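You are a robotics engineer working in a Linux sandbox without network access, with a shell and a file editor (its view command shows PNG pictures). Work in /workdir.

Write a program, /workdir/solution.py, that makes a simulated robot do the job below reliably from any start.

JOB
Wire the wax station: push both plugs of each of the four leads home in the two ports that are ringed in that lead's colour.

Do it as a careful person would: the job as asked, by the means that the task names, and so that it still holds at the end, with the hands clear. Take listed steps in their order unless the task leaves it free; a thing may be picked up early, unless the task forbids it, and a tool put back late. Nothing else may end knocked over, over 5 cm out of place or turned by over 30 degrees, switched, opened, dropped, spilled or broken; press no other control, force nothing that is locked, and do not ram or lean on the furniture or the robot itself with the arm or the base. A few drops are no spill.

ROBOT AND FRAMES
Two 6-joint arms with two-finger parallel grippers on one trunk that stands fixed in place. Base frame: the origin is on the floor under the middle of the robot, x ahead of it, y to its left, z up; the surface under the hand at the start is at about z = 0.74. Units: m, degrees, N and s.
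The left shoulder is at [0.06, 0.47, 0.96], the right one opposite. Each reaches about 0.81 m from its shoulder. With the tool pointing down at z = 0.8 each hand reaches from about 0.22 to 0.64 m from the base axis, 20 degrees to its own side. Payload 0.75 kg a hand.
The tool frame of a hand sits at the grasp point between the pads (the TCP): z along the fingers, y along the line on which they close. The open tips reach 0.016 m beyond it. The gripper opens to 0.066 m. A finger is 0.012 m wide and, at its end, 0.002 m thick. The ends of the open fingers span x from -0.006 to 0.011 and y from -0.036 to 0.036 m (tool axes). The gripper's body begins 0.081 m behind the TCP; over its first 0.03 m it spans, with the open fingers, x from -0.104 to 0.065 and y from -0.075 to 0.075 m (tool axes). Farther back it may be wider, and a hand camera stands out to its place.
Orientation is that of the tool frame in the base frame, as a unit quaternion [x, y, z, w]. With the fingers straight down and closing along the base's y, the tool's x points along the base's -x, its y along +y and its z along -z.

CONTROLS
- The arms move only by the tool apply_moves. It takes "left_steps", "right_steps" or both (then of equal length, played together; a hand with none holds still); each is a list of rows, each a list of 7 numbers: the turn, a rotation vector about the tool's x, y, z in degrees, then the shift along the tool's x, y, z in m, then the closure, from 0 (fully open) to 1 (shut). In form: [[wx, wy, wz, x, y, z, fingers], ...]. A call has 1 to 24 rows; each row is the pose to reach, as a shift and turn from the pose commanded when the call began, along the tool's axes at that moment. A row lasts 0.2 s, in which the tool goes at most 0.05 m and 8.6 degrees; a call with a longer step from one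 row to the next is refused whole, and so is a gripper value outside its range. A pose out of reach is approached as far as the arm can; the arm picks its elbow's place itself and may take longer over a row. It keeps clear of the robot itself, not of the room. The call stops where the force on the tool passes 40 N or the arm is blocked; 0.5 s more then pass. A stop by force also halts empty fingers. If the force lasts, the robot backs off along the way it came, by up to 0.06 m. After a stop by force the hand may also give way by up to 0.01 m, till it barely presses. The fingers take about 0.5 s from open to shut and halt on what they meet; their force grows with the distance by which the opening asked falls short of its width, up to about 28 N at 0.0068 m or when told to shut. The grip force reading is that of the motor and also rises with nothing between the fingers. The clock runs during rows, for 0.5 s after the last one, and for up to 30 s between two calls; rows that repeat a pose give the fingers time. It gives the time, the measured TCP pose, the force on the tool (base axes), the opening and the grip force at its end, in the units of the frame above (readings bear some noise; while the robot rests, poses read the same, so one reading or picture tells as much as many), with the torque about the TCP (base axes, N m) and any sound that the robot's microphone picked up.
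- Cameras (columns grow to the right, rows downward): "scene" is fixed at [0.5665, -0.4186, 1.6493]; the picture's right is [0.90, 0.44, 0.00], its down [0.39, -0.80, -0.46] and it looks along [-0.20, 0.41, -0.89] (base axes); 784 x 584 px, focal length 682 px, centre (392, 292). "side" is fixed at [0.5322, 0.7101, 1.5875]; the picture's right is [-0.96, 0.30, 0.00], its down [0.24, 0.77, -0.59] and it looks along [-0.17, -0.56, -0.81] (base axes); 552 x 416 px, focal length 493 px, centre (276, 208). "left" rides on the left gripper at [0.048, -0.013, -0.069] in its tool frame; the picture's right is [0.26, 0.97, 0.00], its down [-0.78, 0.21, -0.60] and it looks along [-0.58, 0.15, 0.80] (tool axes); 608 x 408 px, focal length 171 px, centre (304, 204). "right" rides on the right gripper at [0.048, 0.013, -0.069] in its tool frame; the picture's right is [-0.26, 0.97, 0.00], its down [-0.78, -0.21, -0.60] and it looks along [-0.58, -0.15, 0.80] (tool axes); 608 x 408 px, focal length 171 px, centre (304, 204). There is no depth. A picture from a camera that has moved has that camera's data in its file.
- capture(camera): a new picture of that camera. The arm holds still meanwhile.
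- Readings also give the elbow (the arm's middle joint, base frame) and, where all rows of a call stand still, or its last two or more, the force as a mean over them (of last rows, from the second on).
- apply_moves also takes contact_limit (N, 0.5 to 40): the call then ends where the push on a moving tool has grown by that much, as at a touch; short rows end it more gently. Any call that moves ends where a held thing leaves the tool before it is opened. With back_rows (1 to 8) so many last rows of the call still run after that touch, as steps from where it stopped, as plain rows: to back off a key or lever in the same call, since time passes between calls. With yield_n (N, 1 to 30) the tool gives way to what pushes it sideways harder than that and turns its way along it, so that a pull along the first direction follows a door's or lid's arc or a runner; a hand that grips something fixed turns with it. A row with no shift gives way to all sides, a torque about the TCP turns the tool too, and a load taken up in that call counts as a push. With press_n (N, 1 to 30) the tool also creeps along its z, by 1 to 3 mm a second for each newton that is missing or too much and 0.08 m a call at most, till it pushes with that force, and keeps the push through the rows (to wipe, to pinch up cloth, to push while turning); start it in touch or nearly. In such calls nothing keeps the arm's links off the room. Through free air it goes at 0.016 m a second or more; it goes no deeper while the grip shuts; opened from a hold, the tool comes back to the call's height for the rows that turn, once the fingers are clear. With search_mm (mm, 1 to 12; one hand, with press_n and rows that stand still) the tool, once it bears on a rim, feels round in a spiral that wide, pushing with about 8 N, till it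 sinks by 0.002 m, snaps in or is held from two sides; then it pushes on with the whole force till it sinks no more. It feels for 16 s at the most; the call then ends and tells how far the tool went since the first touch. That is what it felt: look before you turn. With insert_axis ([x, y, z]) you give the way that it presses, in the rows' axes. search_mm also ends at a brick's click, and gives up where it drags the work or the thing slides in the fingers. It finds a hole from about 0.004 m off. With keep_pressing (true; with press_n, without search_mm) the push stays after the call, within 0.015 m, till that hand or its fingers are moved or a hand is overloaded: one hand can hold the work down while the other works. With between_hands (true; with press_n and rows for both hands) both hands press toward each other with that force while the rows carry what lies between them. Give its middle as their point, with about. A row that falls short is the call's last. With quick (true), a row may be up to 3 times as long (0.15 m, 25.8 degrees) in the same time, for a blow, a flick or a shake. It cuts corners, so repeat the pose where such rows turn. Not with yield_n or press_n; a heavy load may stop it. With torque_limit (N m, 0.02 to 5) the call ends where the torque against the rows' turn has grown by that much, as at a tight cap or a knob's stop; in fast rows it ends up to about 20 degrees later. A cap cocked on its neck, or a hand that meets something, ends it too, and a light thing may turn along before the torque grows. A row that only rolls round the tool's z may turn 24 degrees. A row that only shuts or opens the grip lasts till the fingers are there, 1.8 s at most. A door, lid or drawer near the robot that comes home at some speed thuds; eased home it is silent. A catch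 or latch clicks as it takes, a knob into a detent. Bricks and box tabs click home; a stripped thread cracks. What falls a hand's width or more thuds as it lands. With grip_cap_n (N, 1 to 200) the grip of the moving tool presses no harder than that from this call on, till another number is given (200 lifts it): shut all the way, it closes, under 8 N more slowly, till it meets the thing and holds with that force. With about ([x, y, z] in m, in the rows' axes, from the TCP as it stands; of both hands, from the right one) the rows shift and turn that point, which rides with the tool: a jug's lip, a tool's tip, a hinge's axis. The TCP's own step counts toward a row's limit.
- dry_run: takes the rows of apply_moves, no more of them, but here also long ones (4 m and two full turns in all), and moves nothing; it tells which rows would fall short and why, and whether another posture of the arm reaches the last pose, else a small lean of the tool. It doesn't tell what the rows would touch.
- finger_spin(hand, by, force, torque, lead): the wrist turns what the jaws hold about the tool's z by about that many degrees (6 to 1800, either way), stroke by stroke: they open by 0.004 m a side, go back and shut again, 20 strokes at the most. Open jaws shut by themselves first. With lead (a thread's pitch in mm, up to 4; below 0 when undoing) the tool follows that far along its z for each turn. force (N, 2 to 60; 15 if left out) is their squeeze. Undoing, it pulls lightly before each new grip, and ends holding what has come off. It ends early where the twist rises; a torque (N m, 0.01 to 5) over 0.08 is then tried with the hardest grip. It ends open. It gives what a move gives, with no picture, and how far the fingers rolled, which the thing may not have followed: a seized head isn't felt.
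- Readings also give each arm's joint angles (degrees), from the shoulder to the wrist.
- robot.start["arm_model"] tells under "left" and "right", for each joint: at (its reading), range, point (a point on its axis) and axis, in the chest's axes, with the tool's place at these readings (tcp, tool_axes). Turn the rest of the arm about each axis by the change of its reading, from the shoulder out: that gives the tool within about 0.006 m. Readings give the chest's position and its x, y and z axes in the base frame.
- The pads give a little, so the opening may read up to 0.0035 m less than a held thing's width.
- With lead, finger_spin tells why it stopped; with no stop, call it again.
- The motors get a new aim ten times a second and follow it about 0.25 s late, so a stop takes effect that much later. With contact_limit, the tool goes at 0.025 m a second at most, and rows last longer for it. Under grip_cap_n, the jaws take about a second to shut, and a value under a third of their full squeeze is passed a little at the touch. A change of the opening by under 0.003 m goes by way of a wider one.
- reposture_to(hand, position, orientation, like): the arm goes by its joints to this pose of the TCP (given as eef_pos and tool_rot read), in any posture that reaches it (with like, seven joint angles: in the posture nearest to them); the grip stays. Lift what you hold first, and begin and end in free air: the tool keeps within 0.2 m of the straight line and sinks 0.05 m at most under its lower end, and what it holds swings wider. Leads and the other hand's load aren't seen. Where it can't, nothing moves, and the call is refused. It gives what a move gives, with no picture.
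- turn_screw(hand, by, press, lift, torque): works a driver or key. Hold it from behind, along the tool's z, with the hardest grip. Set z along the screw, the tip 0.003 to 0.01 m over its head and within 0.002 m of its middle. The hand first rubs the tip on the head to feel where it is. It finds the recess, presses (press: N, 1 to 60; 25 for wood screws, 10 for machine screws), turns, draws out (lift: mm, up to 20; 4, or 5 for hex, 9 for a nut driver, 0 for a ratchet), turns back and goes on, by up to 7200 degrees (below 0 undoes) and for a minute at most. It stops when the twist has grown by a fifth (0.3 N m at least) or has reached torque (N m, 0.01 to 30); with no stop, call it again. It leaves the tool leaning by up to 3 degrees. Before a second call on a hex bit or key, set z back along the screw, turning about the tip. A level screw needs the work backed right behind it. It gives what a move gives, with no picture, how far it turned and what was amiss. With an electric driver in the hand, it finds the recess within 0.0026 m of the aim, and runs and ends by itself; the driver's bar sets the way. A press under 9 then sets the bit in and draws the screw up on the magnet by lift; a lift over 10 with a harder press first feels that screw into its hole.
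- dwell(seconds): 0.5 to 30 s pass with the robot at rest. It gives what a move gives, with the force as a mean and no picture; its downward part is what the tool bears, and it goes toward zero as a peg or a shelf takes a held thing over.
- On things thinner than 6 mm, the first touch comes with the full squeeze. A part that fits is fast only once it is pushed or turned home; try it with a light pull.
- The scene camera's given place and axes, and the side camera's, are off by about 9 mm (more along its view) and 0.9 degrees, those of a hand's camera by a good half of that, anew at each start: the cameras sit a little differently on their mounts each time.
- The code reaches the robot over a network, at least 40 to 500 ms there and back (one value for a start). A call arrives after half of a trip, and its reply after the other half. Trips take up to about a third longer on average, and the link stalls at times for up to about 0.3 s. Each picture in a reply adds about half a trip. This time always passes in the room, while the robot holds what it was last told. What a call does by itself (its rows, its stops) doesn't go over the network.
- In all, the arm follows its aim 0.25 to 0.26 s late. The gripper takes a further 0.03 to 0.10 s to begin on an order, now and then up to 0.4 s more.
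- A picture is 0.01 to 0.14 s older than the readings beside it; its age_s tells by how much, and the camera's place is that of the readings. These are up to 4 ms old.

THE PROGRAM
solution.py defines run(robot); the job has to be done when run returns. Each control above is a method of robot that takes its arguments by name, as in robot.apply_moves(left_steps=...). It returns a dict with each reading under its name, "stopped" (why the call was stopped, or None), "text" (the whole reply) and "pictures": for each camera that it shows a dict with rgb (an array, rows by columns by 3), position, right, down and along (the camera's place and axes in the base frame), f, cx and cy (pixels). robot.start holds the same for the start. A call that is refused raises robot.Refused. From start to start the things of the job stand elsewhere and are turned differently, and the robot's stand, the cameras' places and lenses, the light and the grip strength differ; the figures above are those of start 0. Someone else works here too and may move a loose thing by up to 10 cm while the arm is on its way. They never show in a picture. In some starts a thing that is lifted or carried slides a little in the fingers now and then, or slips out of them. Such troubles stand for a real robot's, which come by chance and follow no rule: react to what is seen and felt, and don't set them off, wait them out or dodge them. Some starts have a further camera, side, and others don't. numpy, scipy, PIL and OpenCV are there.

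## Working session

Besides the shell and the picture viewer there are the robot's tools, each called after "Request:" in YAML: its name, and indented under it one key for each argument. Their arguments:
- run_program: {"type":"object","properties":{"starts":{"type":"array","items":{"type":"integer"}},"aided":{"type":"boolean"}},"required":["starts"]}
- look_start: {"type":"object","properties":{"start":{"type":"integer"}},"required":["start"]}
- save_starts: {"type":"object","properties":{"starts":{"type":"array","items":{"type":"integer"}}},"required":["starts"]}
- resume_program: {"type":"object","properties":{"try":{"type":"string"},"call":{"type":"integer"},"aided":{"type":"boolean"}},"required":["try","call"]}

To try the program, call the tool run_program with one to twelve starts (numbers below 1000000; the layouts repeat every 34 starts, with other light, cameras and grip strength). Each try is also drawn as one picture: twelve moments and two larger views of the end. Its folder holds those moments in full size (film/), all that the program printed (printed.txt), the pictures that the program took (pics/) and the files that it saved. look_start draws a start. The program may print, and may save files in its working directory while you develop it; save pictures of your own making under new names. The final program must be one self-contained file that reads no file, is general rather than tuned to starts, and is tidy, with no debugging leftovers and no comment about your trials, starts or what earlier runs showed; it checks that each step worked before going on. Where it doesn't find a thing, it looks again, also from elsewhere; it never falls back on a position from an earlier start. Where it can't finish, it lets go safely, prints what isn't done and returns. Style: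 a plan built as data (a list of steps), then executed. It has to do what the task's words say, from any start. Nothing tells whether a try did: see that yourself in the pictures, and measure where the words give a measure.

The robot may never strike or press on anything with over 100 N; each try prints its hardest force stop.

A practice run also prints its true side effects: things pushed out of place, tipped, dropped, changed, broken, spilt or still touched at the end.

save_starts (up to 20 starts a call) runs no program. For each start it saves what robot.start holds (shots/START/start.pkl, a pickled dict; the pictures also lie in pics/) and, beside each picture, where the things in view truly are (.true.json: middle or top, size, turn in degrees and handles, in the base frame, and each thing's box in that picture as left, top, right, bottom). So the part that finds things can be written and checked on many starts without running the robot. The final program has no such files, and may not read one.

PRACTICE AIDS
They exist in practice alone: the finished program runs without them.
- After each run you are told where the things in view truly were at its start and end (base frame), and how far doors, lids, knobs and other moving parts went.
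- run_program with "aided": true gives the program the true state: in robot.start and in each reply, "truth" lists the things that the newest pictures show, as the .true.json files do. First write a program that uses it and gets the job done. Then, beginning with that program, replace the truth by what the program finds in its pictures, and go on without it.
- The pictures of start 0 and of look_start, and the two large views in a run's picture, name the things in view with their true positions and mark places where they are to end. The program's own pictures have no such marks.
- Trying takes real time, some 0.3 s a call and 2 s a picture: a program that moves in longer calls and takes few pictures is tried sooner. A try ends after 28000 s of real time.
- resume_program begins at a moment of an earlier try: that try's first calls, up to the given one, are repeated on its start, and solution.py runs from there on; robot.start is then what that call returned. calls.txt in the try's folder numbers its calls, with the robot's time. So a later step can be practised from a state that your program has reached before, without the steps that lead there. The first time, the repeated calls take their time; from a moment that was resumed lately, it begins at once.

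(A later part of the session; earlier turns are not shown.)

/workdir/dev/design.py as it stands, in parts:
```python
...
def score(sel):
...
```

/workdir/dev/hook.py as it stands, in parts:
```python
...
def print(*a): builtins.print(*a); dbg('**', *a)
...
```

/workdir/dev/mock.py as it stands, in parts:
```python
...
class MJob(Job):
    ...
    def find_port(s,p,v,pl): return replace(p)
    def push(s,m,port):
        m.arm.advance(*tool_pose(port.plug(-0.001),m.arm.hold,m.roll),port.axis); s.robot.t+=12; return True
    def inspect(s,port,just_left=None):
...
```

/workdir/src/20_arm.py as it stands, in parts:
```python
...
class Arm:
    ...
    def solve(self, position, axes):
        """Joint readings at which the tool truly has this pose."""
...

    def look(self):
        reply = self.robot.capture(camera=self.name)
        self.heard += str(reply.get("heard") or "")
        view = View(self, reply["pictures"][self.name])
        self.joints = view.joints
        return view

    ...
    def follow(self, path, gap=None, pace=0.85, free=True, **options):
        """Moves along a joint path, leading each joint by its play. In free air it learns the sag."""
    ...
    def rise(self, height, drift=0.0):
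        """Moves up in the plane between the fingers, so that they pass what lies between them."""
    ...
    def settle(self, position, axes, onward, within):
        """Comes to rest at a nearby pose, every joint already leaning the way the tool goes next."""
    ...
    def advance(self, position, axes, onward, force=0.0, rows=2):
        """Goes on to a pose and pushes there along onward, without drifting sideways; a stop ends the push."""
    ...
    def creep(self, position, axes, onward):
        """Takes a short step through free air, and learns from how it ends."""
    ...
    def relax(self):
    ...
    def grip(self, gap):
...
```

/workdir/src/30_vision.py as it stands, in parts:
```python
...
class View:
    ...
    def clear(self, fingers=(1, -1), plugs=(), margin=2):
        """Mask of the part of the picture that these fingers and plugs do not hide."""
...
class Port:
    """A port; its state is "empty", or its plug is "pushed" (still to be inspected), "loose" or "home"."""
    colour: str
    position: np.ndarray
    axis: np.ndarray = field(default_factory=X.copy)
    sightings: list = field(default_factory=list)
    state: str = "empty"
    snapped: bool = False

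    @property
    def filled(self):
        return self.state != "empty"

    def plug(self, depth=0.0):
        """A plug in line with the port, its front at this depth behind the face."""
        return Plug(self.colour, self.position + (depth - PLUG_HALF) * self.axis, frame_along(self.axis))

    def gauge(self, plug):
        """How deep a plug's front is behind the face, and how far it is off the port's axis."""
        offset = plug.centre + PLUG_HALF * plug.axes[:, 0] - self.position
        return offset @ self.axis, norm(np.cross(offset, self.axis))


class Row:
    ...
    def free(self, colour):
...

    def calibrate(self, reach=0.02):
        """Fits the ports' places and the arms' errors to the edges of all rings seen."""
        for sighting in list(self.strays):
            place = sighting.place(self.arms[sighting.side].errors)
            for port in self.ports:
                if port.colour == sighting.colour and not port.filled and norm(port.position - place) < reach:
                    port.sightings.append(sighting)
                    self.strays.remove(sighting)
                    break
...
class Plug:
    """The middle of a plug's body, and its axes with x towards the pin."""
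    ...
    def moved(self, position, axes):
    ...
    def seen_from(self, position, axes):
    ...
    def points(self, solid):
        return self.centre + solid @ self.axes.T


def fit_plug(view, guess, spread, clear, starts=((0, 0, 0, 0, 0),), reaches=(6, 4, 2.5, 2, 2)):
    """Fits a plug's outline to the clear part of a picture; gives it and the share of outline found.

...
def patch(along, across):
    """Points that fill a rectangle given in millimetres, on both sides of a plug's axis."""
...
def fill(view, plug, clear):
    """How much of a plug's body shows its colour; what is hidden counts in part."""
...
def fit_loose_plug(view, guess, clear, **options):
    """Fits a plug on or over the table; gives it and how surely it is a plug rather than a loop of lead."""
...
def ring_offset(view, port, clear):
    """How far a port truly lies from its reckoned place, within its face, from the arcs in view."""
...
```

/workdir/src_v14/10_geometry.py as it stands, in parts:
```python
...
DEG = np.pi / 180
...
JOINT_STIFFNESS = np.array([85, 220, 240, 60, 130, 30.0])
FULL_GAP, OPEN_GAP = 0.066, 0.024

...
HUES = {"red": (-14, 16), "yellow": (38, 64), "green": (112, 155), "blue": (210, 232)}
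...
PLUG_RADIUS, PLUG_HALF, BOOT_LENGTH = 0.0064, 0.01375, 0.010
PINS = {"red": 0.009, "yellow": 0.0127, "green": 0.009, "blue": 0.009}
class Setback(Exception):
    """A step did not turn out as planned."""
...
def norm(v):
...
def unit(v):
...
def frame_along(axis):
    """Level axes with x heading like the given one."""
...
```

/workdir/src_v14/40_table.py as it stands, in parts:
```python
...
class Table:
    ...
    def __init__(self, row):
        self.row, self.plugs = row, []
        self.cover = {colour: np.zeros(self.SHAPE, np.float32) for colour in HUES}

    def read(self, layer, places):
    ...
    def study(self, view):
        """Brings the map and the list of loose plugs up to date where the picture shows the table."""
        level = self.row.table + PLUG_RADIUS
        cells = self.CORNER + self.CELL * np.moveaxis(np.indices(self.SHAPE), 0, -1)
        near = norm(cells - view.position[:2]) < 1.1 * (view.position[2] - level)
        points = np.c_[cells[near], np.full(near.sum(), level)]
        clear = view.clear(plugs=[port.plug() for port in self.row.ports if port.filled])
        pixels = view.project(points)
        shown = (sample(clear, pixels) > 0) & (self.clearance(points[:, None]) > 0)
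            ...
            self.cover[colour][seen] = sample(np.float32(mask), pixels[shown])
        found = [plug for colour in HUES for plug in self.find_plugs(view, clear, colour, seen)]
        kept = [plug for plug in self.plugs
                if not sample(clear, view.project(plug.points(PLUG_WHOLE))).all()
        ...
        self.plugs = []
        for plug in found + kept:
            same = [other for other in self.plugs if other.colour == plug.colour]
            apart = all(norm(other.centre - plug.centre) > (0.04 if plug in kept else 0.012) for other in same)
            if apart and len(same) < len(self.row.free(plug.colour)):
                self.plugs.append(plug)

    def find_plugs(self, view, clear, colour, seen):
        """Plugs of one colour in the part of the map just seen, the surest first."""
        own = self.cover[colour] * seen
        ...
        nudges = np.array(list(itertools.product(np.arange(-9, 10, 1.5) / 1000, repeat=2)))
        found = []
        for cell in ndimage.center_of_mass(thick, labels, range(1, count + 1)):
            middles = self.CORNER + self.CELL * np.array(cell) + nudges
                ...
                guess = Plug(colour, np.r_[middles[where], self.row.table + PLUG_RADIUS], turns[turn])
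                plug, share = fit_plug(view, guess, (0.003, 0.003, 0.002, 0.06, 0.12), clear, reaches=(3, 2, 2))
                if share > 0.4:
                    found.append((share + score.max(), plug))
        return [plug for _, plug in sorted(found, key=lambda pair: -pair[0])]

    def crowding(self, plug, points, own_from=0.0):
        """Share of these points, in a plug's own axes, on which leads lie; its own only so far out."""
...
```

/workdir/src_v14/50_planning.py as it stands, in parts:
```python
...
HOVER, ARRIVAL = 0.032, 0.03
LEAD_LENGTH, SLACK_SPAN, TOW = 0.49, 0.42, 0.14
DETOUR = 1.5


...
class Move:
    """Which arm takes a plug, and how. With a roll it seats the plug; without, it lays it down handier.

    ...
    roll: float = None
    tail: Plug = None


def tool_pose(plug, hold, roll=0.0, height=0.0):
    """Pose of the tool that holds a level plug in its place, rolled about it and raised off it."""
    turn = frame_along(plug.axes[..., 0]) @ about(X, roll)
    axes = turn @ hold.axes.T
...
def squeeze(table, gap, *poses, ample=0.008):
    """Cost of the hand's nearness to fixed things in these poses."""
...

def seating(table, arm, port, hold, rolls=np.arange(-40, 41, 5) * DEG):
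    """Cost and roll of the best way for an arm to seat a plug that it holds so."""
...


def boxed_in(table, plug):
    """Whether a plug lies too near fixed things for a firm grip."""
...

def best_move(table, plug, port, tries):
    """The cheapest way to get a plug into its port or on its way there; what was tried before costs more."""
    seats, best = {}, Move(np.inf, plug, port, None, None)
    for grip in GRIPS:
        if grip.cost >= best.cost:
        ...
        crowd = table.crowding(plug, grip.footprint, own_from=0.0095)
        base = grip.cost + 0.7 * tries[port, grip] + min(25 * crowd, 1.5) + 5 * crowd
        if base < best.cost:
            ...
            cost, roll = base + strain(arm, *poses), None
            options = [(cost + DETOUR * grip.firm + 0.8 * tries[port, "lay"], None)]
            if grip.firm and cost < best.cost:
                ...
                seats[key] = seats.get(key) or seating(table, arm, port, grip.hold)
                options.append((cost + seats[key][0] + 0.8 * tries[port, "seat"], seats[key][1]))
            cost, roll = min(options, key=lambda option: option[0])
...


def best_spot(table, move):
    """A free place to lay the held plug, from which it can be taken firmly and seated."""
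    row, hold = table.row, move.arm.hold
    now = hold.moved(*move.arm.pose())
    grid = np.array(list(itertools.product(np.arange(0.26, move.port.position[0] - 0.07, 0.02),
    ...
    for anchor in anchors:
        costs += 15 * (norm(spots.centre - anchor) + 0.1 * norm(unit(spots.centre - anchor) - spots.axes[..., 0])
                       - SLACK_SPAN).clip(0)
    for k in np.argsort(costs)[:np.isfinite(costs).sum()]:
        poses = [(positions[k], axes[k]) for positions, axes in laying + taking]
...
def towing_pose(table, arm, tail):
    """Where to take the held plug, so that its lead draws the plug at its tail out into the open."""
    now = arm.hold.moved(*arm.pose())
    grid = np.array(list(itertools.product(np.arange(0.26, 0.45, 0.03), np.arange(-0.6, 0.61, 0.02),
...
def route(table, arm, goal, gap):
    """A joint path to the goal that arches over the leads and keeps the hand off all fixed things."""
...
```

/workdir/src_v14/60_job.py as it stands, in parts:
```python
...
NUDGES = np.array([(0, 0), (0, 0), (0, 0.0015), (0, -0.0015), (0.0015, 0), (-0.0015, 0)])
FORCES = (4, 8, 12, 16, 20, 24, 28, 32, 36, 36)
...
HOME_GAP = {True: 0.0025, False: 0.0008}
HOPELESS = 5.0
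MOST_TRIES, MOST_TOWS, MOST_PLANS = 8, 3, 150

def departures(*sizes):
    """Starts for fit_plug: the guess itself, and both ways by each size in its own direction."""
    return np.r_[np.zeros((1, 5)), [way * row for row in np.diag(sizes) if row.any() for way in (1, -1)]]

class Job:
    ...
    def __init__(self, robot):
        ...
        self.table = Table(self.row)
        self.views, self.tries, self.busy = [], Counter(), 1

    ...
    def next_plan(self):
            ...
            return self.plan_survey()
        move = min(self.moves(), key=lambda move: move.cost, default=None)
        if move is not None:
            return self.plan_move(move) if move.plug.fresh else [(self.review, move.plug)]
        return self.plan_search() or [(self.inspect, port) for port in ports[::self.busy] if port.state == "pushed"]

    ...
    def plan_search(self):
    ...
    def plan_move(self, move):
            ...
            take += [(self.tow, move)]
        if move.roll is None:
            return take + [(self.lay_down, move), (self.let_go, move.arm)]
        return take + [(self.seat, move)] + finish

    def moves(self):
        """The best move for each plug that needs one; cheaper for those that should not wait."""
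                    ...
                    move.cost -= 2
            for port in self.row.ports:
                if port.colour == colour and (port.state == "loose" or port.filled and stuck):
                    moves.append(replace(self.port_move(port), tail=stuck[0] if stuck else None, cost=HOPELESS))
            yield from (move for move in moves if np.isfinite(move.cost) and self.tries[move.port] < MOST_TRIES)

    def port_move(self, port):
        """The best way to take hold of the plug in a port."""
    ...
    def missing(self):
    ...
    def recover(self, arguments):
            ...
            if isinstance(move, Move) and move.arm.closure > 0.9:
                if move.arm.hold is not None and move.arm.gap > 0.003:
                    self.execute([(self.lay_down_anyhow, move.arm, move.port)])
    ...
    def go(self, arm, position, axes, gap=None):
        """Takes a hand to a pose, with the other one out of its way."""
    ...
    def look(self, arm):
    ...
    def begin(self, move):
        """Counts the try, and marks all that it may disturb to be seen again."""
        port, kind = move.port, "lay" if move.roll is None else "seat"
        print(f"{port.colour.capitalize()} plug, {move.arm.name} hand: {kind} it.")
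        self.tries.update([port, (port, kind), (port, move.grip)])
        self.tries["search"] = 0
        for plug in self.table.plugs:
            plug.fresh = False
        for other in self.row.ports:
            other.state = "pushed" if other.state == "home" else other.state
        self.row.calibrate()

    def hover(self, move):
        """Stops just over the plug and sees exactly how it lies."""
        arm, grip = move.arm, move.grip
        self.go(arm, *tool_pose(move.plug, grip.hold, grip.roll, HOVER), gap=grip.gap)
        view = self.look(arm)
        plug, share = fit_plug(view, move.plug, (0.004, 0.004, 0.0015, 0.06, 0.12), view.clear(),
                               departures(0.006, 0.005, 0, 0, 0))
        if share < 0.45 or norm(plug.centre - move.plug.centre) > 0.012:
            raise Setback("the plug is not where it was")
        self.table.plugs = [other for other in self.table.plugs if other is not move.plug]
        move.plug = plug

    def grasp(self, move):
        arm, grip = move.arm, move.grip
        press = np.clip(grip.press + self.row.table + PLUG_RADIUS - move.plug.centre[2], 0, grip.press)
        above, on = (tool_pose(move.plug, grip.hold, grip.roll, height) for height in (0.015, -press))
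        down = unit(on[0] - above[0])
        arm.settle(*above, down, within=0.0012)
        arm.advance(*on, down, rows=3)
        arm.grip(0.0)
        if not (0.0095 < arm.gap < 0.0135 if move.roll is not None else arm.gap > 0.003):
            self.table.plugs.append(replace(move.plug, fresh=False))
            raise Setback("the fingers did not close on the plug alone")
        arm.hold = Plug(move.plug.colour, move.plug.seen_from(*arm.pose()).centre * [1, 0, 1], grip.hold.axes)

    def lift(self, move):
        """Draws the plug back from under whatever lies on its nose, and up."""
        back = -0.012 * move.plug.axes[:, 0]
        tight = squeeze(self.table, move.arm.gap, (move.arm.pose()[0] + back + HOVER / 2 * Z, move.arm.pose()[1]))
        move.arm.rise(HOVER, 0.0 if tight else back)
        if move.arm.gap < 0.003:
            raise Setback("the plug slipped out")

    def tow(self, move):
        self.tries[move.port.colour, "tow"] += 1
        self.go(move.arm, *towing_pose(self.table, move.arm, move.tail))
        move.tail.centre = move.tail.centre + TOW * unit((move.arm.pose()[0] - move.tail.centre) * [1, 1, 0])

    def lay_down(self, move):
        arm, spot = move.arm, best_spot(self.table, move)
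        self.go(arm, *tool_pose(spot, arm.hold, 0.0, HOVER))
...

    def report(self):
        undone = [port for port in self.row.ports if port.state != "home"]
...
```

View /workdir/dev/a.png

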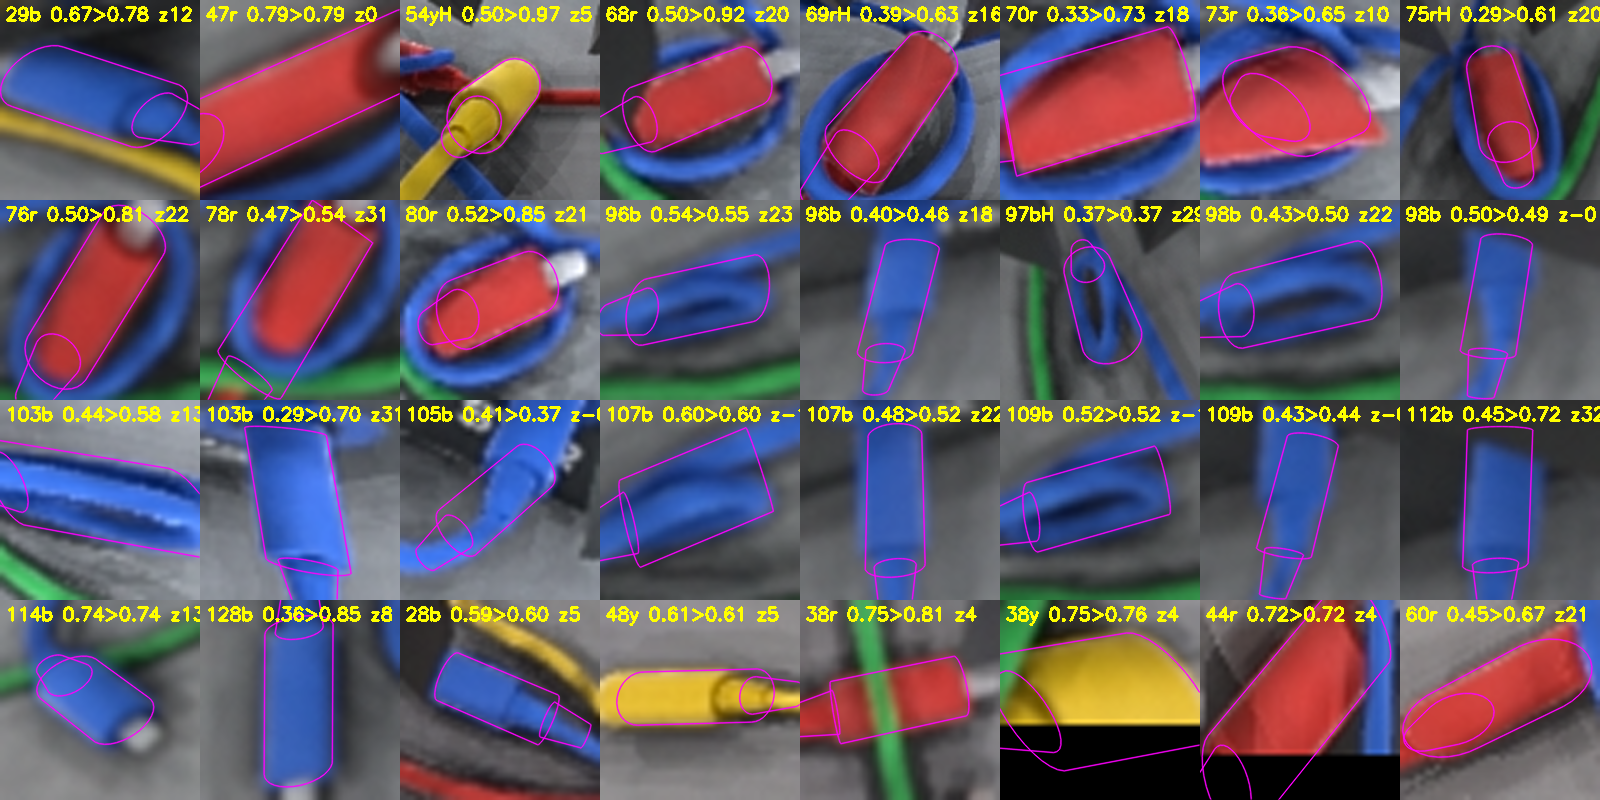

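```bash
cd /workdir && python3 - <<'EOF'
def sub(f, a, b, n=1):
    s=open(f).read(); assert s.count(a)>=1,(f,a); assert n!=1 or s.count(a)==1,(f,a,s.count(a)); open(f,'w').write(s.replace(a,b))
T='src/40_table.py'
sub(T,'self.row, self.plugs = row, []','self.row, self.plugs, self.doubts = row, [], []')
sub(T,'''        found = [plug for colour in HUES for plug in self.find_plugs(view, clear, colour, seen)]
''','''        found = [pair for colour in HUES if self.row.free(colour) for pair in self.find_plugs(view, clear, colour, seen)]
''')
sub(T,'''        for plug in found + kept:
            same = [other for other in self.plugs if other.colour == plug.colour]
            apart = all(norm(other.centre - plug.centre) > (0.04 if plug in kept else 0.012) for other in same)
''','''        for plug, _ in sorted(found + [(plug, 0.65) for plug in kept], key=lambda pair: -pair[1]):
            same = [other for other in self.plugs if other.colour == plug.colour]
            apart = all(norm(other.centre - plug.centre) > (0.04 if plug in kept or other in kept else 0.012)
                        for other in same)
''')
sub(T,'''"""Plugs of one colour in the part of the map just seen, the surest first."""''','''"""Plugs of one colour in the part of the map just seen, each with how sure it is."""''')
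sub(T,'''        found = []
        for cell in''','''        for cell in''')
sub(T,'''                plug, share = fit_plug(view, guess, (0.003, 0.003, 0.002, 0.06, 0.12), clear, reaches=(3, 2, 2))
                if share > 0.4:
                    found.append((share + score.max(), plug))
        return [plug for _, plug in sorted(found, key=lambda pair: -pair[0])]
''','''                plug, sureness = fit_loose_plug(view, guess, clear, reaches=(3, 2, 2))
                if sureness > min(0.42 + 0.12 * sum(plug.resembles(doubt) for doubt in self.doubts), 0.7):
                    yield plug, sureness
''')
V='src/30_vision.py'
sub(V,'''        return self.centre + solid @ self.axes.T
''','''        return self.centre + solid @ self.axes.T

    def resembles(self, other):
        return self.colour == other.colour and norm(self.centre[:2] - other.centre[:2]) < 0.025
''')

P='src/50_planning.py'
sub(P,'''def best_move(table, plug, port, tries):
    """The cheapest way to get a plug into its port or on its way there; what was tried before costs more."""
    seats, best = {}, Move(np.inf, plug, port, None, None)
''','''def best_move(table, plug, port, past):
    """The cheapest way to get a plug into its port or on its way there; what past moves tried costs more."""
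    grips = Counter(move.grip for move in past if move.plug.resembles(plug))
    kinds = Counter(move.kind for move in past if move.port is port)
    seats, best = {}, Move(np.inf, plug, port, None, None)
''')
sub(P,'0.7 * tries[port, grip]','0.7 * grips[grip]')
sub(P,'0.8 * tries[port, "lay"]','0.5 * kinds["lay"]')
sub(P,'0.8 * tries[port, "seat"]','0.5 * kinds["seat"]')
sub(P,'''    tail: Plug = None
''','''    tail: Plug = None

    @property
    def kind(self):
        return "lay" if self.roll is None else "seat"
''')
sub(P,'''        costs += 15 * (norm(spots.centre - anchor) + 0.1 * norm(unit(spots.centre - anchor) - spots.axes[..., 0])
                       - SLACK_SPAN).clip(0)
''','''        span, bend = norm(spots.centre - anchor), norm(unit(spots.centre - anchor) - spots.axes[..., 0])
        costs += 15 * (span + 0.1 * bend - SLACK_SPAN).clip(0) + 2 * (0.75 * SLACK_SPAN - span).clip(0) + 0.7 * bend
''')

J='src/60_job.py'
sub(J,'MOST_TRIES, MOST_TOWS, MOST_PLANS = 8, 3, 150','MOST_TRIES, MOST_TOWS, MOST_PLANS = 12, 3, 200')
sub(J,'''    """Starts for fit_plug: the guess itself, and both ways by each size in its own direction."""
    return np.r_[np.zeros((1, 5)), [way * row for row in np.diag(sizes) if row.any() for way in (1, -1)]]''',
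'''    """Starts for fit_plug: the guess itself, and both ways by each size, or twice that, in its own direction."""
    return np.r_[np.zeros((1, 5)), [way * row for row in np.diag(sizes) if row.any() for way in (1, -1, 2, -2)]]''')
sub(J,'self.views, self.tries, self.busy = [], Counter(), 1','self.views, self.past, self.tries, self.busy = [], [], Counter(), 1')
sub(J,'''        move = min(self.moves(), key=lambda move: move.cost, default=None)
        if move is not None:
            return self.plan_move(move) if move.plug.fresh else [(self.review, move.plug)]
''','''        if self.missing() and not self.tries["search"]:
            return self.plan_search()
        move = min(filter(None, map(self.lead_move, HUES)), key=self.patience, default=None)
        if move is not None:
            return self.plan_move(move) if move.plug.fresh else [(self.review, move.plug)]
''')
s=open(J).read()
a=s.index('    def moves(self):'); b=s.index('    def port_move(self')
s=s[:a]+'''    def lead_move(self, colour):
        """The best next move for one lead, if it needs any."""
        plugs = sorted((plug for plug in self.table.plugs if plug.colour == colour), key=lambda plug: -plug.centre[1])
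        ports = self.row.free(colour)
        if len(plugs) == 1:
            ports.sort(key=lambda port: norm(port.position - plugs[0].centre - 0.25 * plugs[0].axes[:, 0]))
        moves = [best_move(self.table, plug, port, self.past) for plug, port in zip(plugs, ports)]
        stuck = [move.plug for move in moves if self.tries[colour, "tow"] < MOST_TOWS
                 and (boxed_in(self.table, move.plug) or move.cost > HOPELESS)]
        for move in moves:
            move.tail = next((plug for plug in stuck if plug is not move.plug), None)
        for port in self.row.ports:
            if port.colour == colour and (port.state == "loose" or port.filled and stuck):
                moves.append(replace(self.port_move(port), tail=stuck[0] if stuck else None, cost=HOPELESS * bool(stuck)))

        def drawbacks(move):
            if move.port.filled:
                return move.cost
            drag = sum(max(norm(move.port.position - plug.centre) - SLACK_SPAN, 0)
                       for plug in plugs if plug is not move.plug)
            return (move.cost + 0.4 * (not move.plug.fresh) + 0.2 * (move.arm.side != self.busy)
                    + 8 * self.table.crowding(move.plug, patch((6, 27), (0.75, 6)), own_from=0.01)
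                    + (20 * drag if move.tail is None else -3)
                    - 2 * (self.row.distance(move.plug) < 0.09 and move.plug not in stuck))

        return min((move for move in moves if np.isfinite(move.cost) and self.tries[move.port] < MOST_TRIES),
                   key=drawbacks, default=None)

    def patience(self, move):
        """How well a move can wait. A lead half done goes first, then the one nearest to the ports."""
        colour = move.port.colour
        distances = [self.row.distance(plug) for plug in self.table.plugs if plug.colour == colour]
        return (10 * min(distances, default=0) + 2.5 * (len(self.row.free(colour)) == 2) + 0.5 * move.cost
                + 0.2 * (not move.plug.fresh))

'''+s[b:]
open(J,'w').write(s)
sub(V,'''    def calibrate(self, reach=0.02):''','''    def distance(self, plug):
        """How far a plug is in front of the ports."""
        return (self.ports[0].position - plug.centre) @ self.inward

    def calibrate(self, reach=0.02):''')
sub(J,'''        port, kind = move.port, "lay" if move.roll is None else "seat"
        print(f"{port.colour.capitalize()} plug, {move.arm.name} hand: {kind} it.")
        self.tries.update([port, (port, kind), (port, move.grip)])
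        self.tries["search"] = 0
''','''        print(f"{move.port.colour.capitalize()} plug, {move.arm.name} hand: {move.kind} it.")
        self.past.append(move)
        self.tries[move.port] += 1
        self.tries["search"] = 0
''')
sub(J,'''        for other in self.row.ports:
            other.state = "pushed" if other.state == "home" else other.state
''','''        for port in self.row.ports:
            port.state = "pushed" if port.state == "home" else port.state
''')
s=open(J).read()
a=s.index('        plug, share = fit_plug(view, move.plug, (0.004'); b=s.index('    def grasp(self')
s=s[:a]+'''        if move.port.filled:
            move.plug, sureness = self.find_seated(move.port, view)
            if sureness < 0.35:
                move.port.state = "pushed"
                raise Setback("the plug is not to be seen in its port")
            return
        plug, sureness = fit_loose_plug(view, move.plug, view.clear(), starts=departures(0.005, 0.004, 0, 0, 0))
        if sureness < 0.48:
            self.table.doubts.append(move.plug)
            raise Setback("the plug is not where it was")
        self.table.plugs.remove(move.plug)
        if (norm((plug.centre - move.plug.centre)[:2]) > 0.015 or frame_along(plug.axes[:, 0])[:, 0] @ move.plug.axes[:, 0] < 0.85
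                or not np.isfinite(squeeze(self.table, grip.gap, tool_pose(plug, grip.hold, grip.roll)))):
            self.table.plugs.append(plug)
            raise Setback("the plug lies otherwise than it seemed")
        move.plug = plug

'''+s[b:]
open(J,'w').write(s)
EOF
grep -n "def grasp" -A 14 src/60_job.py
```

```text
238:    def grasp(self, move):
239-        arm, grip = move.arm, move.grip
240-        press = np.clip(grip.press + self.row.table + PLUG_RADIUS - move.plug.centre[2], 0, grip.press)
241-        above, on = (tool_pose(move.plug, grip.hold, grip.roll, height) for height in (0.015, -press))
242-        down = unit(on[0] - above[0])
243-        arm.settle(*above, down, within=0.0012)
244-        arm.advance(*on, down, rows=3)
245-        arm.grip(0.0)
246-        if not (0.0095 < arm.gap < 0.0135 if move.roll is not None else arm.gap > 0.003):
247-            self.table.plugs.append(replace(move.plug, fresh=False))
248-            raise Setback("the fingers did not close on the plug alone")
249-        arm.hold = Plug(move.plug.colour, move.plug.seen_from(*arm.pose()).centre * [1, 0, 1], grip.hold.axes)
250-
251-    def lift(self, move):
252-        """Draws the plug back from under whatever lies on its nose, and up."""
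```

```bash
cd /workdir && python3 - <<'EOF'
def sub(f, a, b, n=1):
    s=open(f).read(); assert s.count(a)>=1,(f,a); assert n!=1 or s.count(a)==1,(f,a,s.count(a)); open(f,'w').write(s.replace(a,b))
J='src/60_job.py'
s=open(J).read()
a=s.index('    def hover(self'); b=s.index('    def report(self')
s=s[:a]+'''    def hover(self, move):
        """Stops just over the plug and sees exactly how it lies."""
        arm, grip, thought = move.arm, move.grip, move.plug
        self.go(arm, *tool_pose(thought, grip.hold, grip.roll, HOVER), gap=grip.gap)
        view = self.look(arm)
        if move.port.filled:
            move.plug = self.find_seated(move.port, view)
            return
        plug, sureness = fit_loose_plug(view, thought, view.clear(), starts=departures(0.005, 0.004, 0, 0, 0))
        if sureness < 0.48:
            self.table.doubts.append(thought)
            raise Setback("the plug is not where it was")
        self.table.plugs.remove(thought)
        if (norm((plug.centre - thought.centre)[:2]) > 0.015 or plug.axes[:, 0] @ thought.axes[:, 0] < 0.85
                or squeeze(self.table, grip.gap, tool_pose(plug, grip.hold, grip.roll)) > 1):
            self.table.plugs.append(plug)
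            raise Setback("the plug lies otherwise than it seemed")
        move.plug = plug

    def grasp(self, move):
        arm, grip = move.arm, move.grip
        press = np.clip(grip.press + self.row.table + PLUG_RADIUS - move.plug.centre[2], 0, grip.press)
        above, on = (tool_pose(move.plug, grip.hold, grip.roll, height) for height in (0.015, -press))
        down = unit(on[0] - above[0])
        arm.settle(*above, down, within=0.0012)
        arm.advance(*on, down, rows=3)
        arm.grip(0.0)
        if not (0.0095 < arm.gap < 0.0135 if move.kind == "seat" else arm.gap > 0.003):
            if not move.port.filled:
                self.table.plugs.append(replace(move.plug, fresh=False))
            raise Setback("the fingers did not close on the plug alone")
        held = move.plug.seen_from(*arm.pose())
        along, across = unit(held.axes[:, 0] * [1, 0, 1]), grip.hold.axes[:, 1]
        arm.hold = Plug(held.colour, held.centre * [1, 0, 1], np.c_[along, across, np.cross(along, across)])

    def lift(self, move):
        """Draws the plug back from under whatever lies on its nose, and up."""
        back = -0.012 * frame_along(move.plug.axes[:, 0])[:, 0]
        tight = squeeze(self.table, move.arm.gap, (move.arm.pose()[0] + back + HOVER / 2 * Z, move.arm.pose()[1]))
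        move.arm.rise(HOVER, 0.0 if tight else back)
        if move.arm.gap < 0.003:
            raise Setback("the plug slipped out")

    def tow(self, move):
        """Draws the lead's other plug out into the open, as far as it comes along easily."""
        arm, tail = move.arm, move.tail
        self.tries[move.port.colour, "tow"] += 1
        goal = arm.solve(*towing_pose(self.table, arm, tail))
        arm.follow(route(self.table, arm, goal, arm.gap)[1:], free=False, may_stop=True, contact_limit=TOW_FORCE)
        pull = arm.pose()[0] - tail.centre
        tail.centre = tail.centre + max(norm(pull) - LEAD_LENGTH, 0) * unit(pull * [1, 1, 0])
        if arm.gap < 0.003:
            raise Setback("the plug slipped out")

    def lay_down(self, move):
        arm, spot = move.arm, best_spot(self.table, move)
        self.go(arm, *tool_pose(spot, arm.hold, 0.0, HOVER))
        arm.advance(*tool_pose(spot, arm.hold), -Z, rows=4)
        self.table.plugs.append(replace(spot, fresh=False))

    def lay_down_anyhow(self, arm, port):
        self.lay_down(Move(0.0, None, port, arm, None))

    def let_go(self, arm):
        arm.hold = None
        arm.relax()
        arm.grip(OPEN_GAP)
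        arm.rise(HOVER)

    # ---- seating a plug

    def listen(self):
        """What was heard since last asked. After a pop, no plug counts as snapped in any more."""
        heard = ""
        for arm in self.arms.values():
            heard, arm.heard = heard + arm.heard, ""
        for port in self.row.ports:
            port.snapped &= "pop" not in heard
        return heard

    def find_held(self, arm, view):
        """Sees how the plug really lies between the fingers."""
        plug, share = fit_plug(view, arm.hold.moved(*arm.pose()), (0.003, 0.0005, 0.0018, 0.12, 0.04),
                               view.clear(fingers=(-arm.side,)), departures(0.005, 0, 0.003, 10 * DEG, 0))
        if share < 0.36 or arm.gap < 0.008:
            raise Setback("the plug does not lie well in the fingers")
        arm.hold = plug.seen_from(*arm.pose())
        return plug

    def find_port(self, port, view, plug):
        """The port as this picture shows it, beside the plug."""
        return replace(port, position=port.position + ring_offset(view, port, view.clear(plugs=[plug])))

    def find_seated(self, port, view):
        """Sees from above how a port's plug sits, and sets the port's state by that."""
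        self.listen()
        seen, clear = self.find_port(port, view, port.plug()), view.clear()
        plug, share = fit_plug(view, seen.plug(-0.001), (0.004, 0.001, 0.0007, 0.08, 0.08), clear,
                               departures(0.004, 0, 0, 0, 4 * DEG))
        if share < 0.5 and fill(view, seen.plug(-0.003), clear) < 0.5:
            port.state, port.snapped = "empty", False
            raise Setback(f"a {port.colour} port is empty")
        home = port.snapped if share < 0.35 else -seen.gauge(plug)[0] < HOME_GAP[port.snapped]
        port.state = "home" if home else "loose"
        return seen.plug() if share < 0.35 else plug

    def seat(self, move):
        """Lines the pin up with the port by sight and presses it in; after a miss it tries a little aside."""
        arm, port = move.arm, move.port
        for nudge in NUDGES:
            cost, move.roll = seating(self.table, arm, port, arm.hold)
            if np.isfinite(cost):
                self.go(arm, *tool_pose(port.plug(-ARRIVAL), arm.hold, move.roll))
                view = self.look(arm)
                target = self.find_port(port, view, self.find_held(arm, view))
            if not np.isfinite(cost + squeeze(self.table, arm.gap, tool_pose(port.plug(), arm.hold, move.roll))):
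                raise Setback("the plug cannot be seated as it lies in the fingers")
            target.position = target.position + frame_along(target.axis)[:, 1:] @ nudge
            self.offer(move, target)
            if self.press(move, target):
                return
            self.draw_out(move)
        raise Setback("the plug does not go in")

    def offer(self, move, target):
        """Brings the tip of the pin to the port's mouth in short steps. If it strays, it aims off and starts over."""
        arm, aim = move.arm, replace(target)
        for _ in range(4):
            poses = [tool_pose(aim.plug(-PINS[aim.colour] - short), arm.hold, move.roll)
                     for short in (0.012, 0.009, 0.006, 0.003, 0.0)]
            arm.settle(*poses[0], aim.axis, within=0.0015)
            for pose in poses[1:-1]:
                arm.creep(*pose, aim.axis)
            _, astray = target.gauge(arm.hold.moved(*arm.pose()))
            if norm(astray) < 0.002:
                arm.advance(*poses[-1], aim.axis)
                _, astray = target.gauge(arm.hold.moved(*arm.pose()))
            if norm(astray) < 0.0012:
                return
            aim.position = aim.position - 0.6 * astray

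    def press(self, move, target):
        """Presses harder and harder till the plug snaps home. Tells whether the pin is in the port."""
        arm, port, snapped = move.arm, move.port, False
        self.listen()
        depth = start = target.gauge(arm.hold.moved(*arm.pose()))[0]
        for force in FORCES:
            arm.advance(*tool_pose(target.plug(depth), arm.hold, move.roll), target.axis, force)
            depth, astray = target.gauge(arm.hold.moved(*arm.pose()))
            snapped = "snap" in self.listen()
            if snapped:
                arm.advance(*tool_pose(target.plug(depth), arm.hold, move.roll), target.axis, force)
                break
            on_face = force > 10 and depth - start < ARM_GIVE * force and depth < 0.003 - PINS[port.colour]
            if not port.filled and (norm(astray) > 0.0045 or on_face):
                return False
            if depth > 0.005:
                break
        port.state, port.snapped = "pushed", port.snapped or snapped
        self.tries[port, "press"] += 1
        return True

    def draw_out(self, move):
        """Draws the pin straight out of the port, or off the face."""
        arm, port = move.arm, move.port
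        self.listen()
        port.snapped = False
        for force in (0, 0, 6, 12, 18, 18, 18, 18):
            if port.gauge(arm.hold.moved(*arm.pose()))[0] < -PINS[port.colour] - 0.003 or arm.gap < 0.003:
                port.state, arm.heard = "empty", ""
                return
            arm.advance(arm.pose()[0] - 0.007 * port.axis, arm.pose()[1], -port.axis, force)
        arm.hold, port.state = None, "pushed"
        raise Setback("the plug sticks in the port")

    def inspect(self, port, just_left=None):
        """Checks from above that a port's plug is home."""
        move = just_left or self.port_move(port)
        if not just_left:
            self.go(move.arm, *tool_pose(move.plug, move.grip.hold, move.roll, HOVER), gap=OPEN_GAP)
        self.find_seated(port, move.arm.look())
        if port.state != "home":
            raise Setback(f"a {port.colour} plug is loose")

'''+s[b:]
open(J,'w').write(s)
sub(J,'HOPELESS = 5.0\n','''# How far the readings advance for each newton of a push on something that does not yield.
ARM_GIVE = 0.0001
TOW_FORCE = 25
HOPELESS = 5.0
''')
sub(J,'        if move.roll is None:\n','        if move.kind == "lay":\n')
V='src/30_vision.py'
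sub(V,'''        """How deep a plug's front is behind the face, and how far it is off the port's axis."""
        offset = plug.centre + PLUG_HALF * plug.axes[:, 0] - self.position
        return offset @ self.axis, norm(np.cross(offset, self.axis))''','''        """How deep a plug's front is behind the face, and its offset from the port's axis."""
        offset = plug.centre + PLUG_HALF * plug.axes[:, 0] - self.position
        return offset @ self.axis, offset - offset @ self.axis * self.axis''')
EOF
sed -n 1,135p src/60_job.py
```

```text
# ---------------------------------------------------------------- the job

# Poses of the left hand from which the rings are sighted, mirrored for the right: x, y, z, yaw, tilt.
PARK = (0.32, 0.45, 1.02, 0, 0)
SURVEYS = [
    [(0.44, 0.40, 0.97, 0, 25), (0.36, 0.22, 0.92, 0, 40), (0.36, 0.13, 0.83, 90, 40), (0.36, 0.05, 0.92, 90, 5),
     (0.44, -0.03, 0.97, 0, 40), (0.36, 0.05, 0.87, -90, 5), (0.43, 0.13, 0.92, 0, 25), PARK],
    [(0.40, y, 0.90, 10, 22) for y in (0.48, 0.36, 0.24, 0.12, 0.02)] + [PARK],
    [(0.38, y, 0.87, -40, 20) for y in (0.55, 0.42, 0.30, 0.18, 0.06)] + [PARK]]
# Places (x, y) looked at in search of plugs, and the camera's distance from them.
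SEARCHES = [([(0.30, 0.42), (0.44, 0.42), (0.44, 0.14), (0.30, 0.14)], 0.26),
            ([(0.36, 0.58), (0.24, 0.30), (0.48, 0.30), (0.38, 0.20), (0.48, 0.06), (0.24, 0.06)], 0.19)]
# Shifts across the port (left, up) at which the pin is offered to it, and the forces of a push.
NUDGES = np.array([(0, 0), (0, 0), (0, 0.0015), (0, -0.0015), (0.0015, 0), (-0.0015, 0)])
FORCES = (4, 8, 12, 16, 20, 24, 28, 32, 36, 36)
# How far short of the face a plug may seem and yet be home, if it was heard to snap in and if not.
HOME_GAP = {True: 0.0025, False: 0.0008}
# How far the readings advance for each newton of a push on something that does not yield.
ARM_GIVE = 0.0001
TOW_FORCE = 25
HOPELESS = 5.0
MOST_TRIES, MOST_TOWS, MOST_PLANS = 12, 3, 200


def departures(*sizes):
    """Starts for fit_plug: the guess itself, and both ways by each size, or twice that, in its own direction."""
    return np.r_[np.zeros((1, 5)), [way * row for row in np.diag(sizes) if row.any() for way in (1, -1, 2, -2)]]


class Job:
    """Builds plans, as lists of (step, arguments...), from what is known so far, and carries them out."""

    def __init__(self, robot):
        self.robot = robot
        self.arms = {side: Arm(robot, side) for side in NAMES}
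        self.row = Row(self.arms)
        self.table = Table(self.row)
        self.views, self.past, self.tries, self.busy = [], [], Counter(), 1

    # ---- plans

    def next_plan(self):
        """The next list of steps; empty once all is done, or nothing more can be."""
        ports = self.row.ports
        if not ports:
            return self.plan_survey()
        if self.missing() and not self.tries["search"]:
            return self.plan_search()
        move = min(filter(None, map(self.lead_move, HUES)), key=self.patience, default=None)
        if move is not None:
            return self.plan_move(move) if move.plug.fresh else [(self.review, move.plug)]
        return self.plan_search() or [(self.inspect, port) for port in ports[::self.busy] if port.state == "pushed"]

    def plan_survey(self):
        self.tries["survey"] += 1
        if self.tries["survey"] > len(SURVEYS):
            return []
        poses = SURVEYS[self.tries["survey"] - 1]
        sightings = [(self.sight, arm, pose) for arm in self.arms.values() for pose in poses]
        return sightings + [(self.calibrate,)] + self.search_steps(*SEARCHES[0])

    def plan_search(self):
        if not self.missing() or self.tries["search"] >= 2 * len(SEARCHES):
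            return []
        self.tries["search"] += 1
        return self.search_steps(*SEARCHES[(self.tries["search"] - 1) % len(SEARCHES)])

    def search_steps(self, places, distance):
        return [(self.search, x, side * y, distance) for side in (self.busy, -self.busy) for x, y in places]

    def plan_move(self, move):
        take = [(self.begin, move), (self.hover, move), (self.grasp, move)]
        finish = [(self.let_go, move.arm), (self.inspect, move.port, move)]
        if move.port.filled and move.tail is None and self.tries[move.port, "press"] % 3:
            return take + [(self.press, move, move.port)] + finish
        take += [(self.draw_out if move.port.filled else self.lift, move)]
        if move.tail is not None:
            take += [(self.tow, move)]
        if move.kind == "lay":
            return take + [(self.lay_down, move), (self.let_go, move.arm)]
        return take + [(self.seat, move)] + finish

    def lead_move(self, colour):
        """The best next move for one lead, if it needs any."""
        plugs = sorted((plug for plug in self.table.plugs if plug.colour == colour), key=lambda plug: -plug.centre[1])
        ports = self.row.free(colour)
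        if len(plugs) == 1:
            ports.sort(key=lambda port: norm(port.position - plugs[0].centre - 0.25 * plugs[0].axes[:, 0]))
        moves = [best_move(self.table, plug, port, self.past) for plug, port in zip(plugs, ports)]
        stuck = [move.plug for move in moves if self.tries[colour, "tow"] < MOST_TOWS
                 and (boxed_in(self.table, move.plug) or move.cost > HOPELESS)]
        for move in moves:
            move.tail = next((plug for plug in stuck if plug is not move.plug), None)
        for port in self.row.ports:
            if port.colour == colour and (port.state == "loose" or port.filled and stuck):
                moves.append(replace(self.port_move(port), tail=stuck[0] if stuck else None, cost=HOPELESS * bool(stuck)))

        def drawbacks(move):
            if move.port.filled:
                return move.cost
            drag = sum(max(norm(move.port.position - plug.centre) - SLACK_SPAN, 0)
                       for plug in plugs if plug is not move.plug)
            return (move.cost + 0.4 * (not move.plug.fresh) + 0.2 * (move.arm.side != self.busy)
                    + 8 * self.table.crowding(move.plug, patch((6, 27), (0.75, 6)), own_from=0.01)
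                    + (20 * drag if move.tail is None else -3)
                    - 2 * (self.row.distance(move.plug) < 0.09 and move.plug not in stuck))

        return min((move for move in moves if np.isfinite(move.cost) and self.tries[move.port] < MOST_TRIES),
                   key=drawbacks, default=None)

    def patience(self, move):
        """How well a move can wait. A lead half done goes first, then the one nearest to the ports."""
        colour = move.port.colour
        distances = [self.row.distance(plug) for plug in self.table.plugs if plug.colour == colour]
        return (10 * min(distances, default=0) + 2.5 * (len(self.row.free(colour)) == 2) + 0.5 * move.cost
                + 0.2 * (not move.plug.fresh))

    def port_move(self, port):
        """The best way to take hold of the plug in a port."""
        (cost, roll), arm = min(((seating(self.table, arm, port, BEST_GRIP.hold), arm) for arm in self.arms.values()),
                                key=lambda pair: pair[0][0])
        return Move(cost, port.plug(), port, arm, replace(BEST_GRIP, roll=roll, press=0.0), roll)

    def missing(self):
        return any(sum(plug.colour == port.colour for plug in self.table.plugs) < len(self.row.free(port.colour))
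                   for port in self.row.ports if not port.filled and self.tries[port] < MOST_TRIES)

    def execute(self, plan):
        """Runs the steps in turn; after a setback it frees the hands and leaves the rest."""
        for step, *arguments in plan:
            try:
                step(*arguments)
            except (Setback, self.robot.Refused) as reason:
```

```bash
cd /workdir && python3 - <<'EOF'
def sub(f, a, b, n=1):
    s=open(f).read(); assert s.count(a)>=1,(f,a); assert n!=1 or s.count(a)==1,(f,a,s.count(a)); open(f,'w').write(s.replace(a,b))
J='src/60_job.py'
s=open(J).read()
a=s.index('    def seat(self'); b=s.index('    def report(self')
s=s[:a]+'''    def choose_roll(self, move, rolls):
        cost, move.roll = seating(self.table, move.arm, move.port, move.arm.hold, rolls)
        if not np.isfinite(cost):
            raise Setback("the plug cannot be seated as it lies in the fingers")

    def seat(self, move):
        """Lines the pin up with the port by sight and presses it in; after a miss it tries a little aside."""
        arm, port = move.arm, move.port
        for nudge in NUDGES:
            self.choose_roll(move, ROLLS)
            self.go(arm, *tool_pose(port.plug(-ARRIVAL), arm.hold, move.roll))
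            view = self.look(arm)
            target = self.find_port(port, view, self.find_held(arm, view))
            target.position = target.position + frame_along(target.axis)[:, 1:] @ nudge
            self.choose_roll(move, np.array([move.roll]))
            port.state = "unsure"
            self.offer(move, target)
            if self.press(move, target):
                return
            self.draw_out(move)
        raise Setback("the plug does not go in")

    def offer(self, move, target):
        """Brings the tip of the pin to the port's mouth in short steps. If it strays, it aims off and starts over."""
        arm, aim = move.arm, replace(target)
        for _ in range(3):
            poses = [tool_pose(aim.plug(-PINS[aim.colour] - short), arm.hold, move.roll)
                     for short in (0.012, 0.009, 0.006, 0.003, 0.0)]
            arm.settle(*poses[0], aim.axis, within=0.0015)
            for pose in poses[1:-1]:
                arm.creep(*pose, aim.axis)
            arm.advance(*poses[-1], aim.axis)
            _, astray = target.gauge(arm.held())
            if norm(astray) < 0.0013:
                return
            aim.position = aim.position - 0.6 * astray

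    def press(self, move, target):
        """Presses harder and harder till the plug snaps home. Tells whether the pin is in the port."""
        arm, port, snapped = move.arm, move.port, False
        self.listen()
        port.state = "unsure"
        depth = start = target.gauge(arm.held())[0]
        for force in FORCES:
            arm.advance(*tool_pose(target.plug(depth), arm.hold, move.roll), target.axis, force)
            depth, astray = target.gauge(arm.held())
            snapped = "snap" in self.listen()
            if snapped:
                arm.advance(*tool_pose(target.plug(depth), arm.hold, move.roll), target.axis, force)
                break
            on_face = force > 10 and depth - start < ARM_GIVE * force and depth < 0.003 - PINS[port.colour]
            if target is not port and (norm(astray) > 0.0045 or on_face):
                return False
            if depth > 0.005:
                break
        port.snapped |= snapped
        self.tries[port, "press"] += 1
        return True

    def draw_out(self, move):
        """Draws the pin straight out of the port, or off the face."""
        arm, port = move.arm, move.port
        self.listen()
        port.state, port.snapped = "unsure", False
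        for force in (0, 0, 6, 12, 18, 18, 18, 18):
            if port.gauge(arm.held())[0] < -PINS[port.colour] - 0.003:
                port.state, arm.heard = "empty", ""
                return
            arm.advance(arm.pose()[0] - 0.007 * port.axis, arm.pose()[1], -port.axis, force)
        arm.hold = None
        raise Setback("the plug sticks in the port")

    def inspect(self, port, just_left=None):
        """Checks from above that a port's plug is home."""
        move, port.state = just_left or self.port_move(port), "pushed"
        if not just_left:
            self.go(move.arm, *tool_pose(move.plug, move.grip.hold, move.roll, HOVER), gap=OPEN_GAP)
        self.find_seated(port, move.arm.look())
        if port.state != "home":
            raise Setback(f"a {port.colour} plug is loose")

'''+s[b:]
open(J,'w').write(s)
sub(J,'''        """What was heard since last asked. After a pop, no plug counts as snapped in any more."""''','''        """What was heard since last asked. After a pop, any plug may have come out."""''')
sub(J,'''            port.snapped &= "pop" not in heard
''','''            if port.filled and "pop" in heard:
                port.state, port.snapped = "unsure", False
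''')
sub(J,'fit_plug(view, arm.hold.moved(*arm.pose()), (0.003','fit_plug(view, arm.held(), (0.003')
sub(J,'''        if self.missing() and not self.tries["search"]:
''','''        self.listen()
        if any(port.state == "unsure" for port in ports):
            return self.plan_inspection("unsure")
        if self.missing() and not self.tries["search"]:
''')
sub(J,'''        return self.plan_search() or [(self.inspect, port) for port in ports[::self.busy] if port.state == "pushed"]
''','''        return self.plan_search() or self.plan_inspection("pushed")

    def plan_inspection(self, state):
        return [(self.inspect, port) for port in self.row.ports[::self.busy] if port.state == state]
''')
sub(J,'''        move.arm.rise(HOVER, 0.0 if tight else back)
        if move.arm.gap < 0.003:
            raise Setback("the plug slipped out")
''','''        move.arm.rise(HOVER, 0.0 if tight else back)
        move.arm.held()
''')
sub(J,'''        pull = arm.pose()[0] - tail.centre
''','''        pull = arm.held().centre - tail.centre
''')
sub(J,'''[1, 1, 0])
        if arm.gap < 0.003:
            raise Setback("the plug slipped out")
''','''[1, 1, 0])
''')
sub(J,"move.arm.gap > 0.003","move.arm.gap > EMPTY_GAP")
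sub(J,"else arm.gap > 0.003","else arm.gap > EMPTY_GAP")
A='src/20_arm.py'
sub(A,'''    def look(self):''','''    def held(self):
        """The plug in the fingers, which has to be there still."""
        if self.gap < EMPTY_GAP:
            raise Setback("the plug slipped out")
        return self.hold.moved(*self.pose())

    def look(self):''')
sub('src/10_geometry.py','FULL_GAP, OPEN_GAP = 0.066, 0.024','FULL_GAP, OPEN_GAP, EMPTY_GAP = 0.066, 0.024, 0.003')
P='src/50_planning.py'
sub(P,'rolls=np.arange(-40, 41, 5) * DEG):','rolls=ROLLS):')
sub(P,'DETOUR = 1.5\n','ROLLS = np.arange(-40, 41, 5) * DEG\nDETOUR = 1.5\n')
sub(P,'now = hold.moved(*move.arm.pose())','now = move.arm.held()')
sub(P,'now = arm.hold.moved(*arm.pose())','now = arm.held()')
sub('src/30_vision.py','''    """A port; its state is "empty", or its plug is "pushed" (still to be inspected), "loose" or "home"."""''',
'''    """A port. Its state is "empty", "loose" or "home" as last seen, or calls for an inspection:
    at once if it is "unsure", at the end if it is "pushed"."""''')
M='dev/mock.py'
sub(M,'''    def push(s,m,port):
        m.arm.advance(*tool_pose(port.plug(-0.001),m.arm.hold,m.roll),port.axis); s.robot.t+=12; return True''','''    def press(s,m,port):
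        m.arm.advance(*tool_pose(port.plug(-0.001),m.arm.hold,m.roll),port.axis); s.robot.t+=12; return True''')
EOF
time python3 dev/mock.py 0 1 2 3 6 13 21 28 2>&1 | cut -c1-330
```

```text
0 home 8 left 0 fx 0.53 t 465 calls 156 cpu 31.5 clear 0.0085 arms 0.19 bR/-5 bL/-35 rL/10 rL/-15 gL8/-25 gR/-15 yR/30 yL/5
Traceback (most recent call last):
  File "/workdir/dev/mock.py", line 56, in <module>
    J.execute(plan)
    ~~~~~~~~~^^^^^^
  File "<string>", line 1139, in execute
  File "/workdir/dev/mock.py", line 31, in tow
    a=m.tail.centre; Job.tow(s,m); m.tail.axes=frame_along(a-m.tail.centre); s.log.append('tow'+str(np.round(m.arm.pose()[0],2))+str(np.round(m.tail.centre[:2]-a[:2],2)))
                     ~~~~~~~^^^^^
  File "<string>", line 1271, in tow
  File "<string>", line 249, in follow
  File "<string>", line 227, in send
  File "/workdir/dev/mock.py", line 9, in apply_moves
    (k,rows),=kw.items(); h=k.split('_')[0]; p,R=s.pose[h]; rows=np.array(rows); assert len(rows)<=24
    ^^^^^^^^^
ValueError: too many values to unpack (expected 1)
real	0m37.114s
user	0m36.136s
sys	0m0.440s
```

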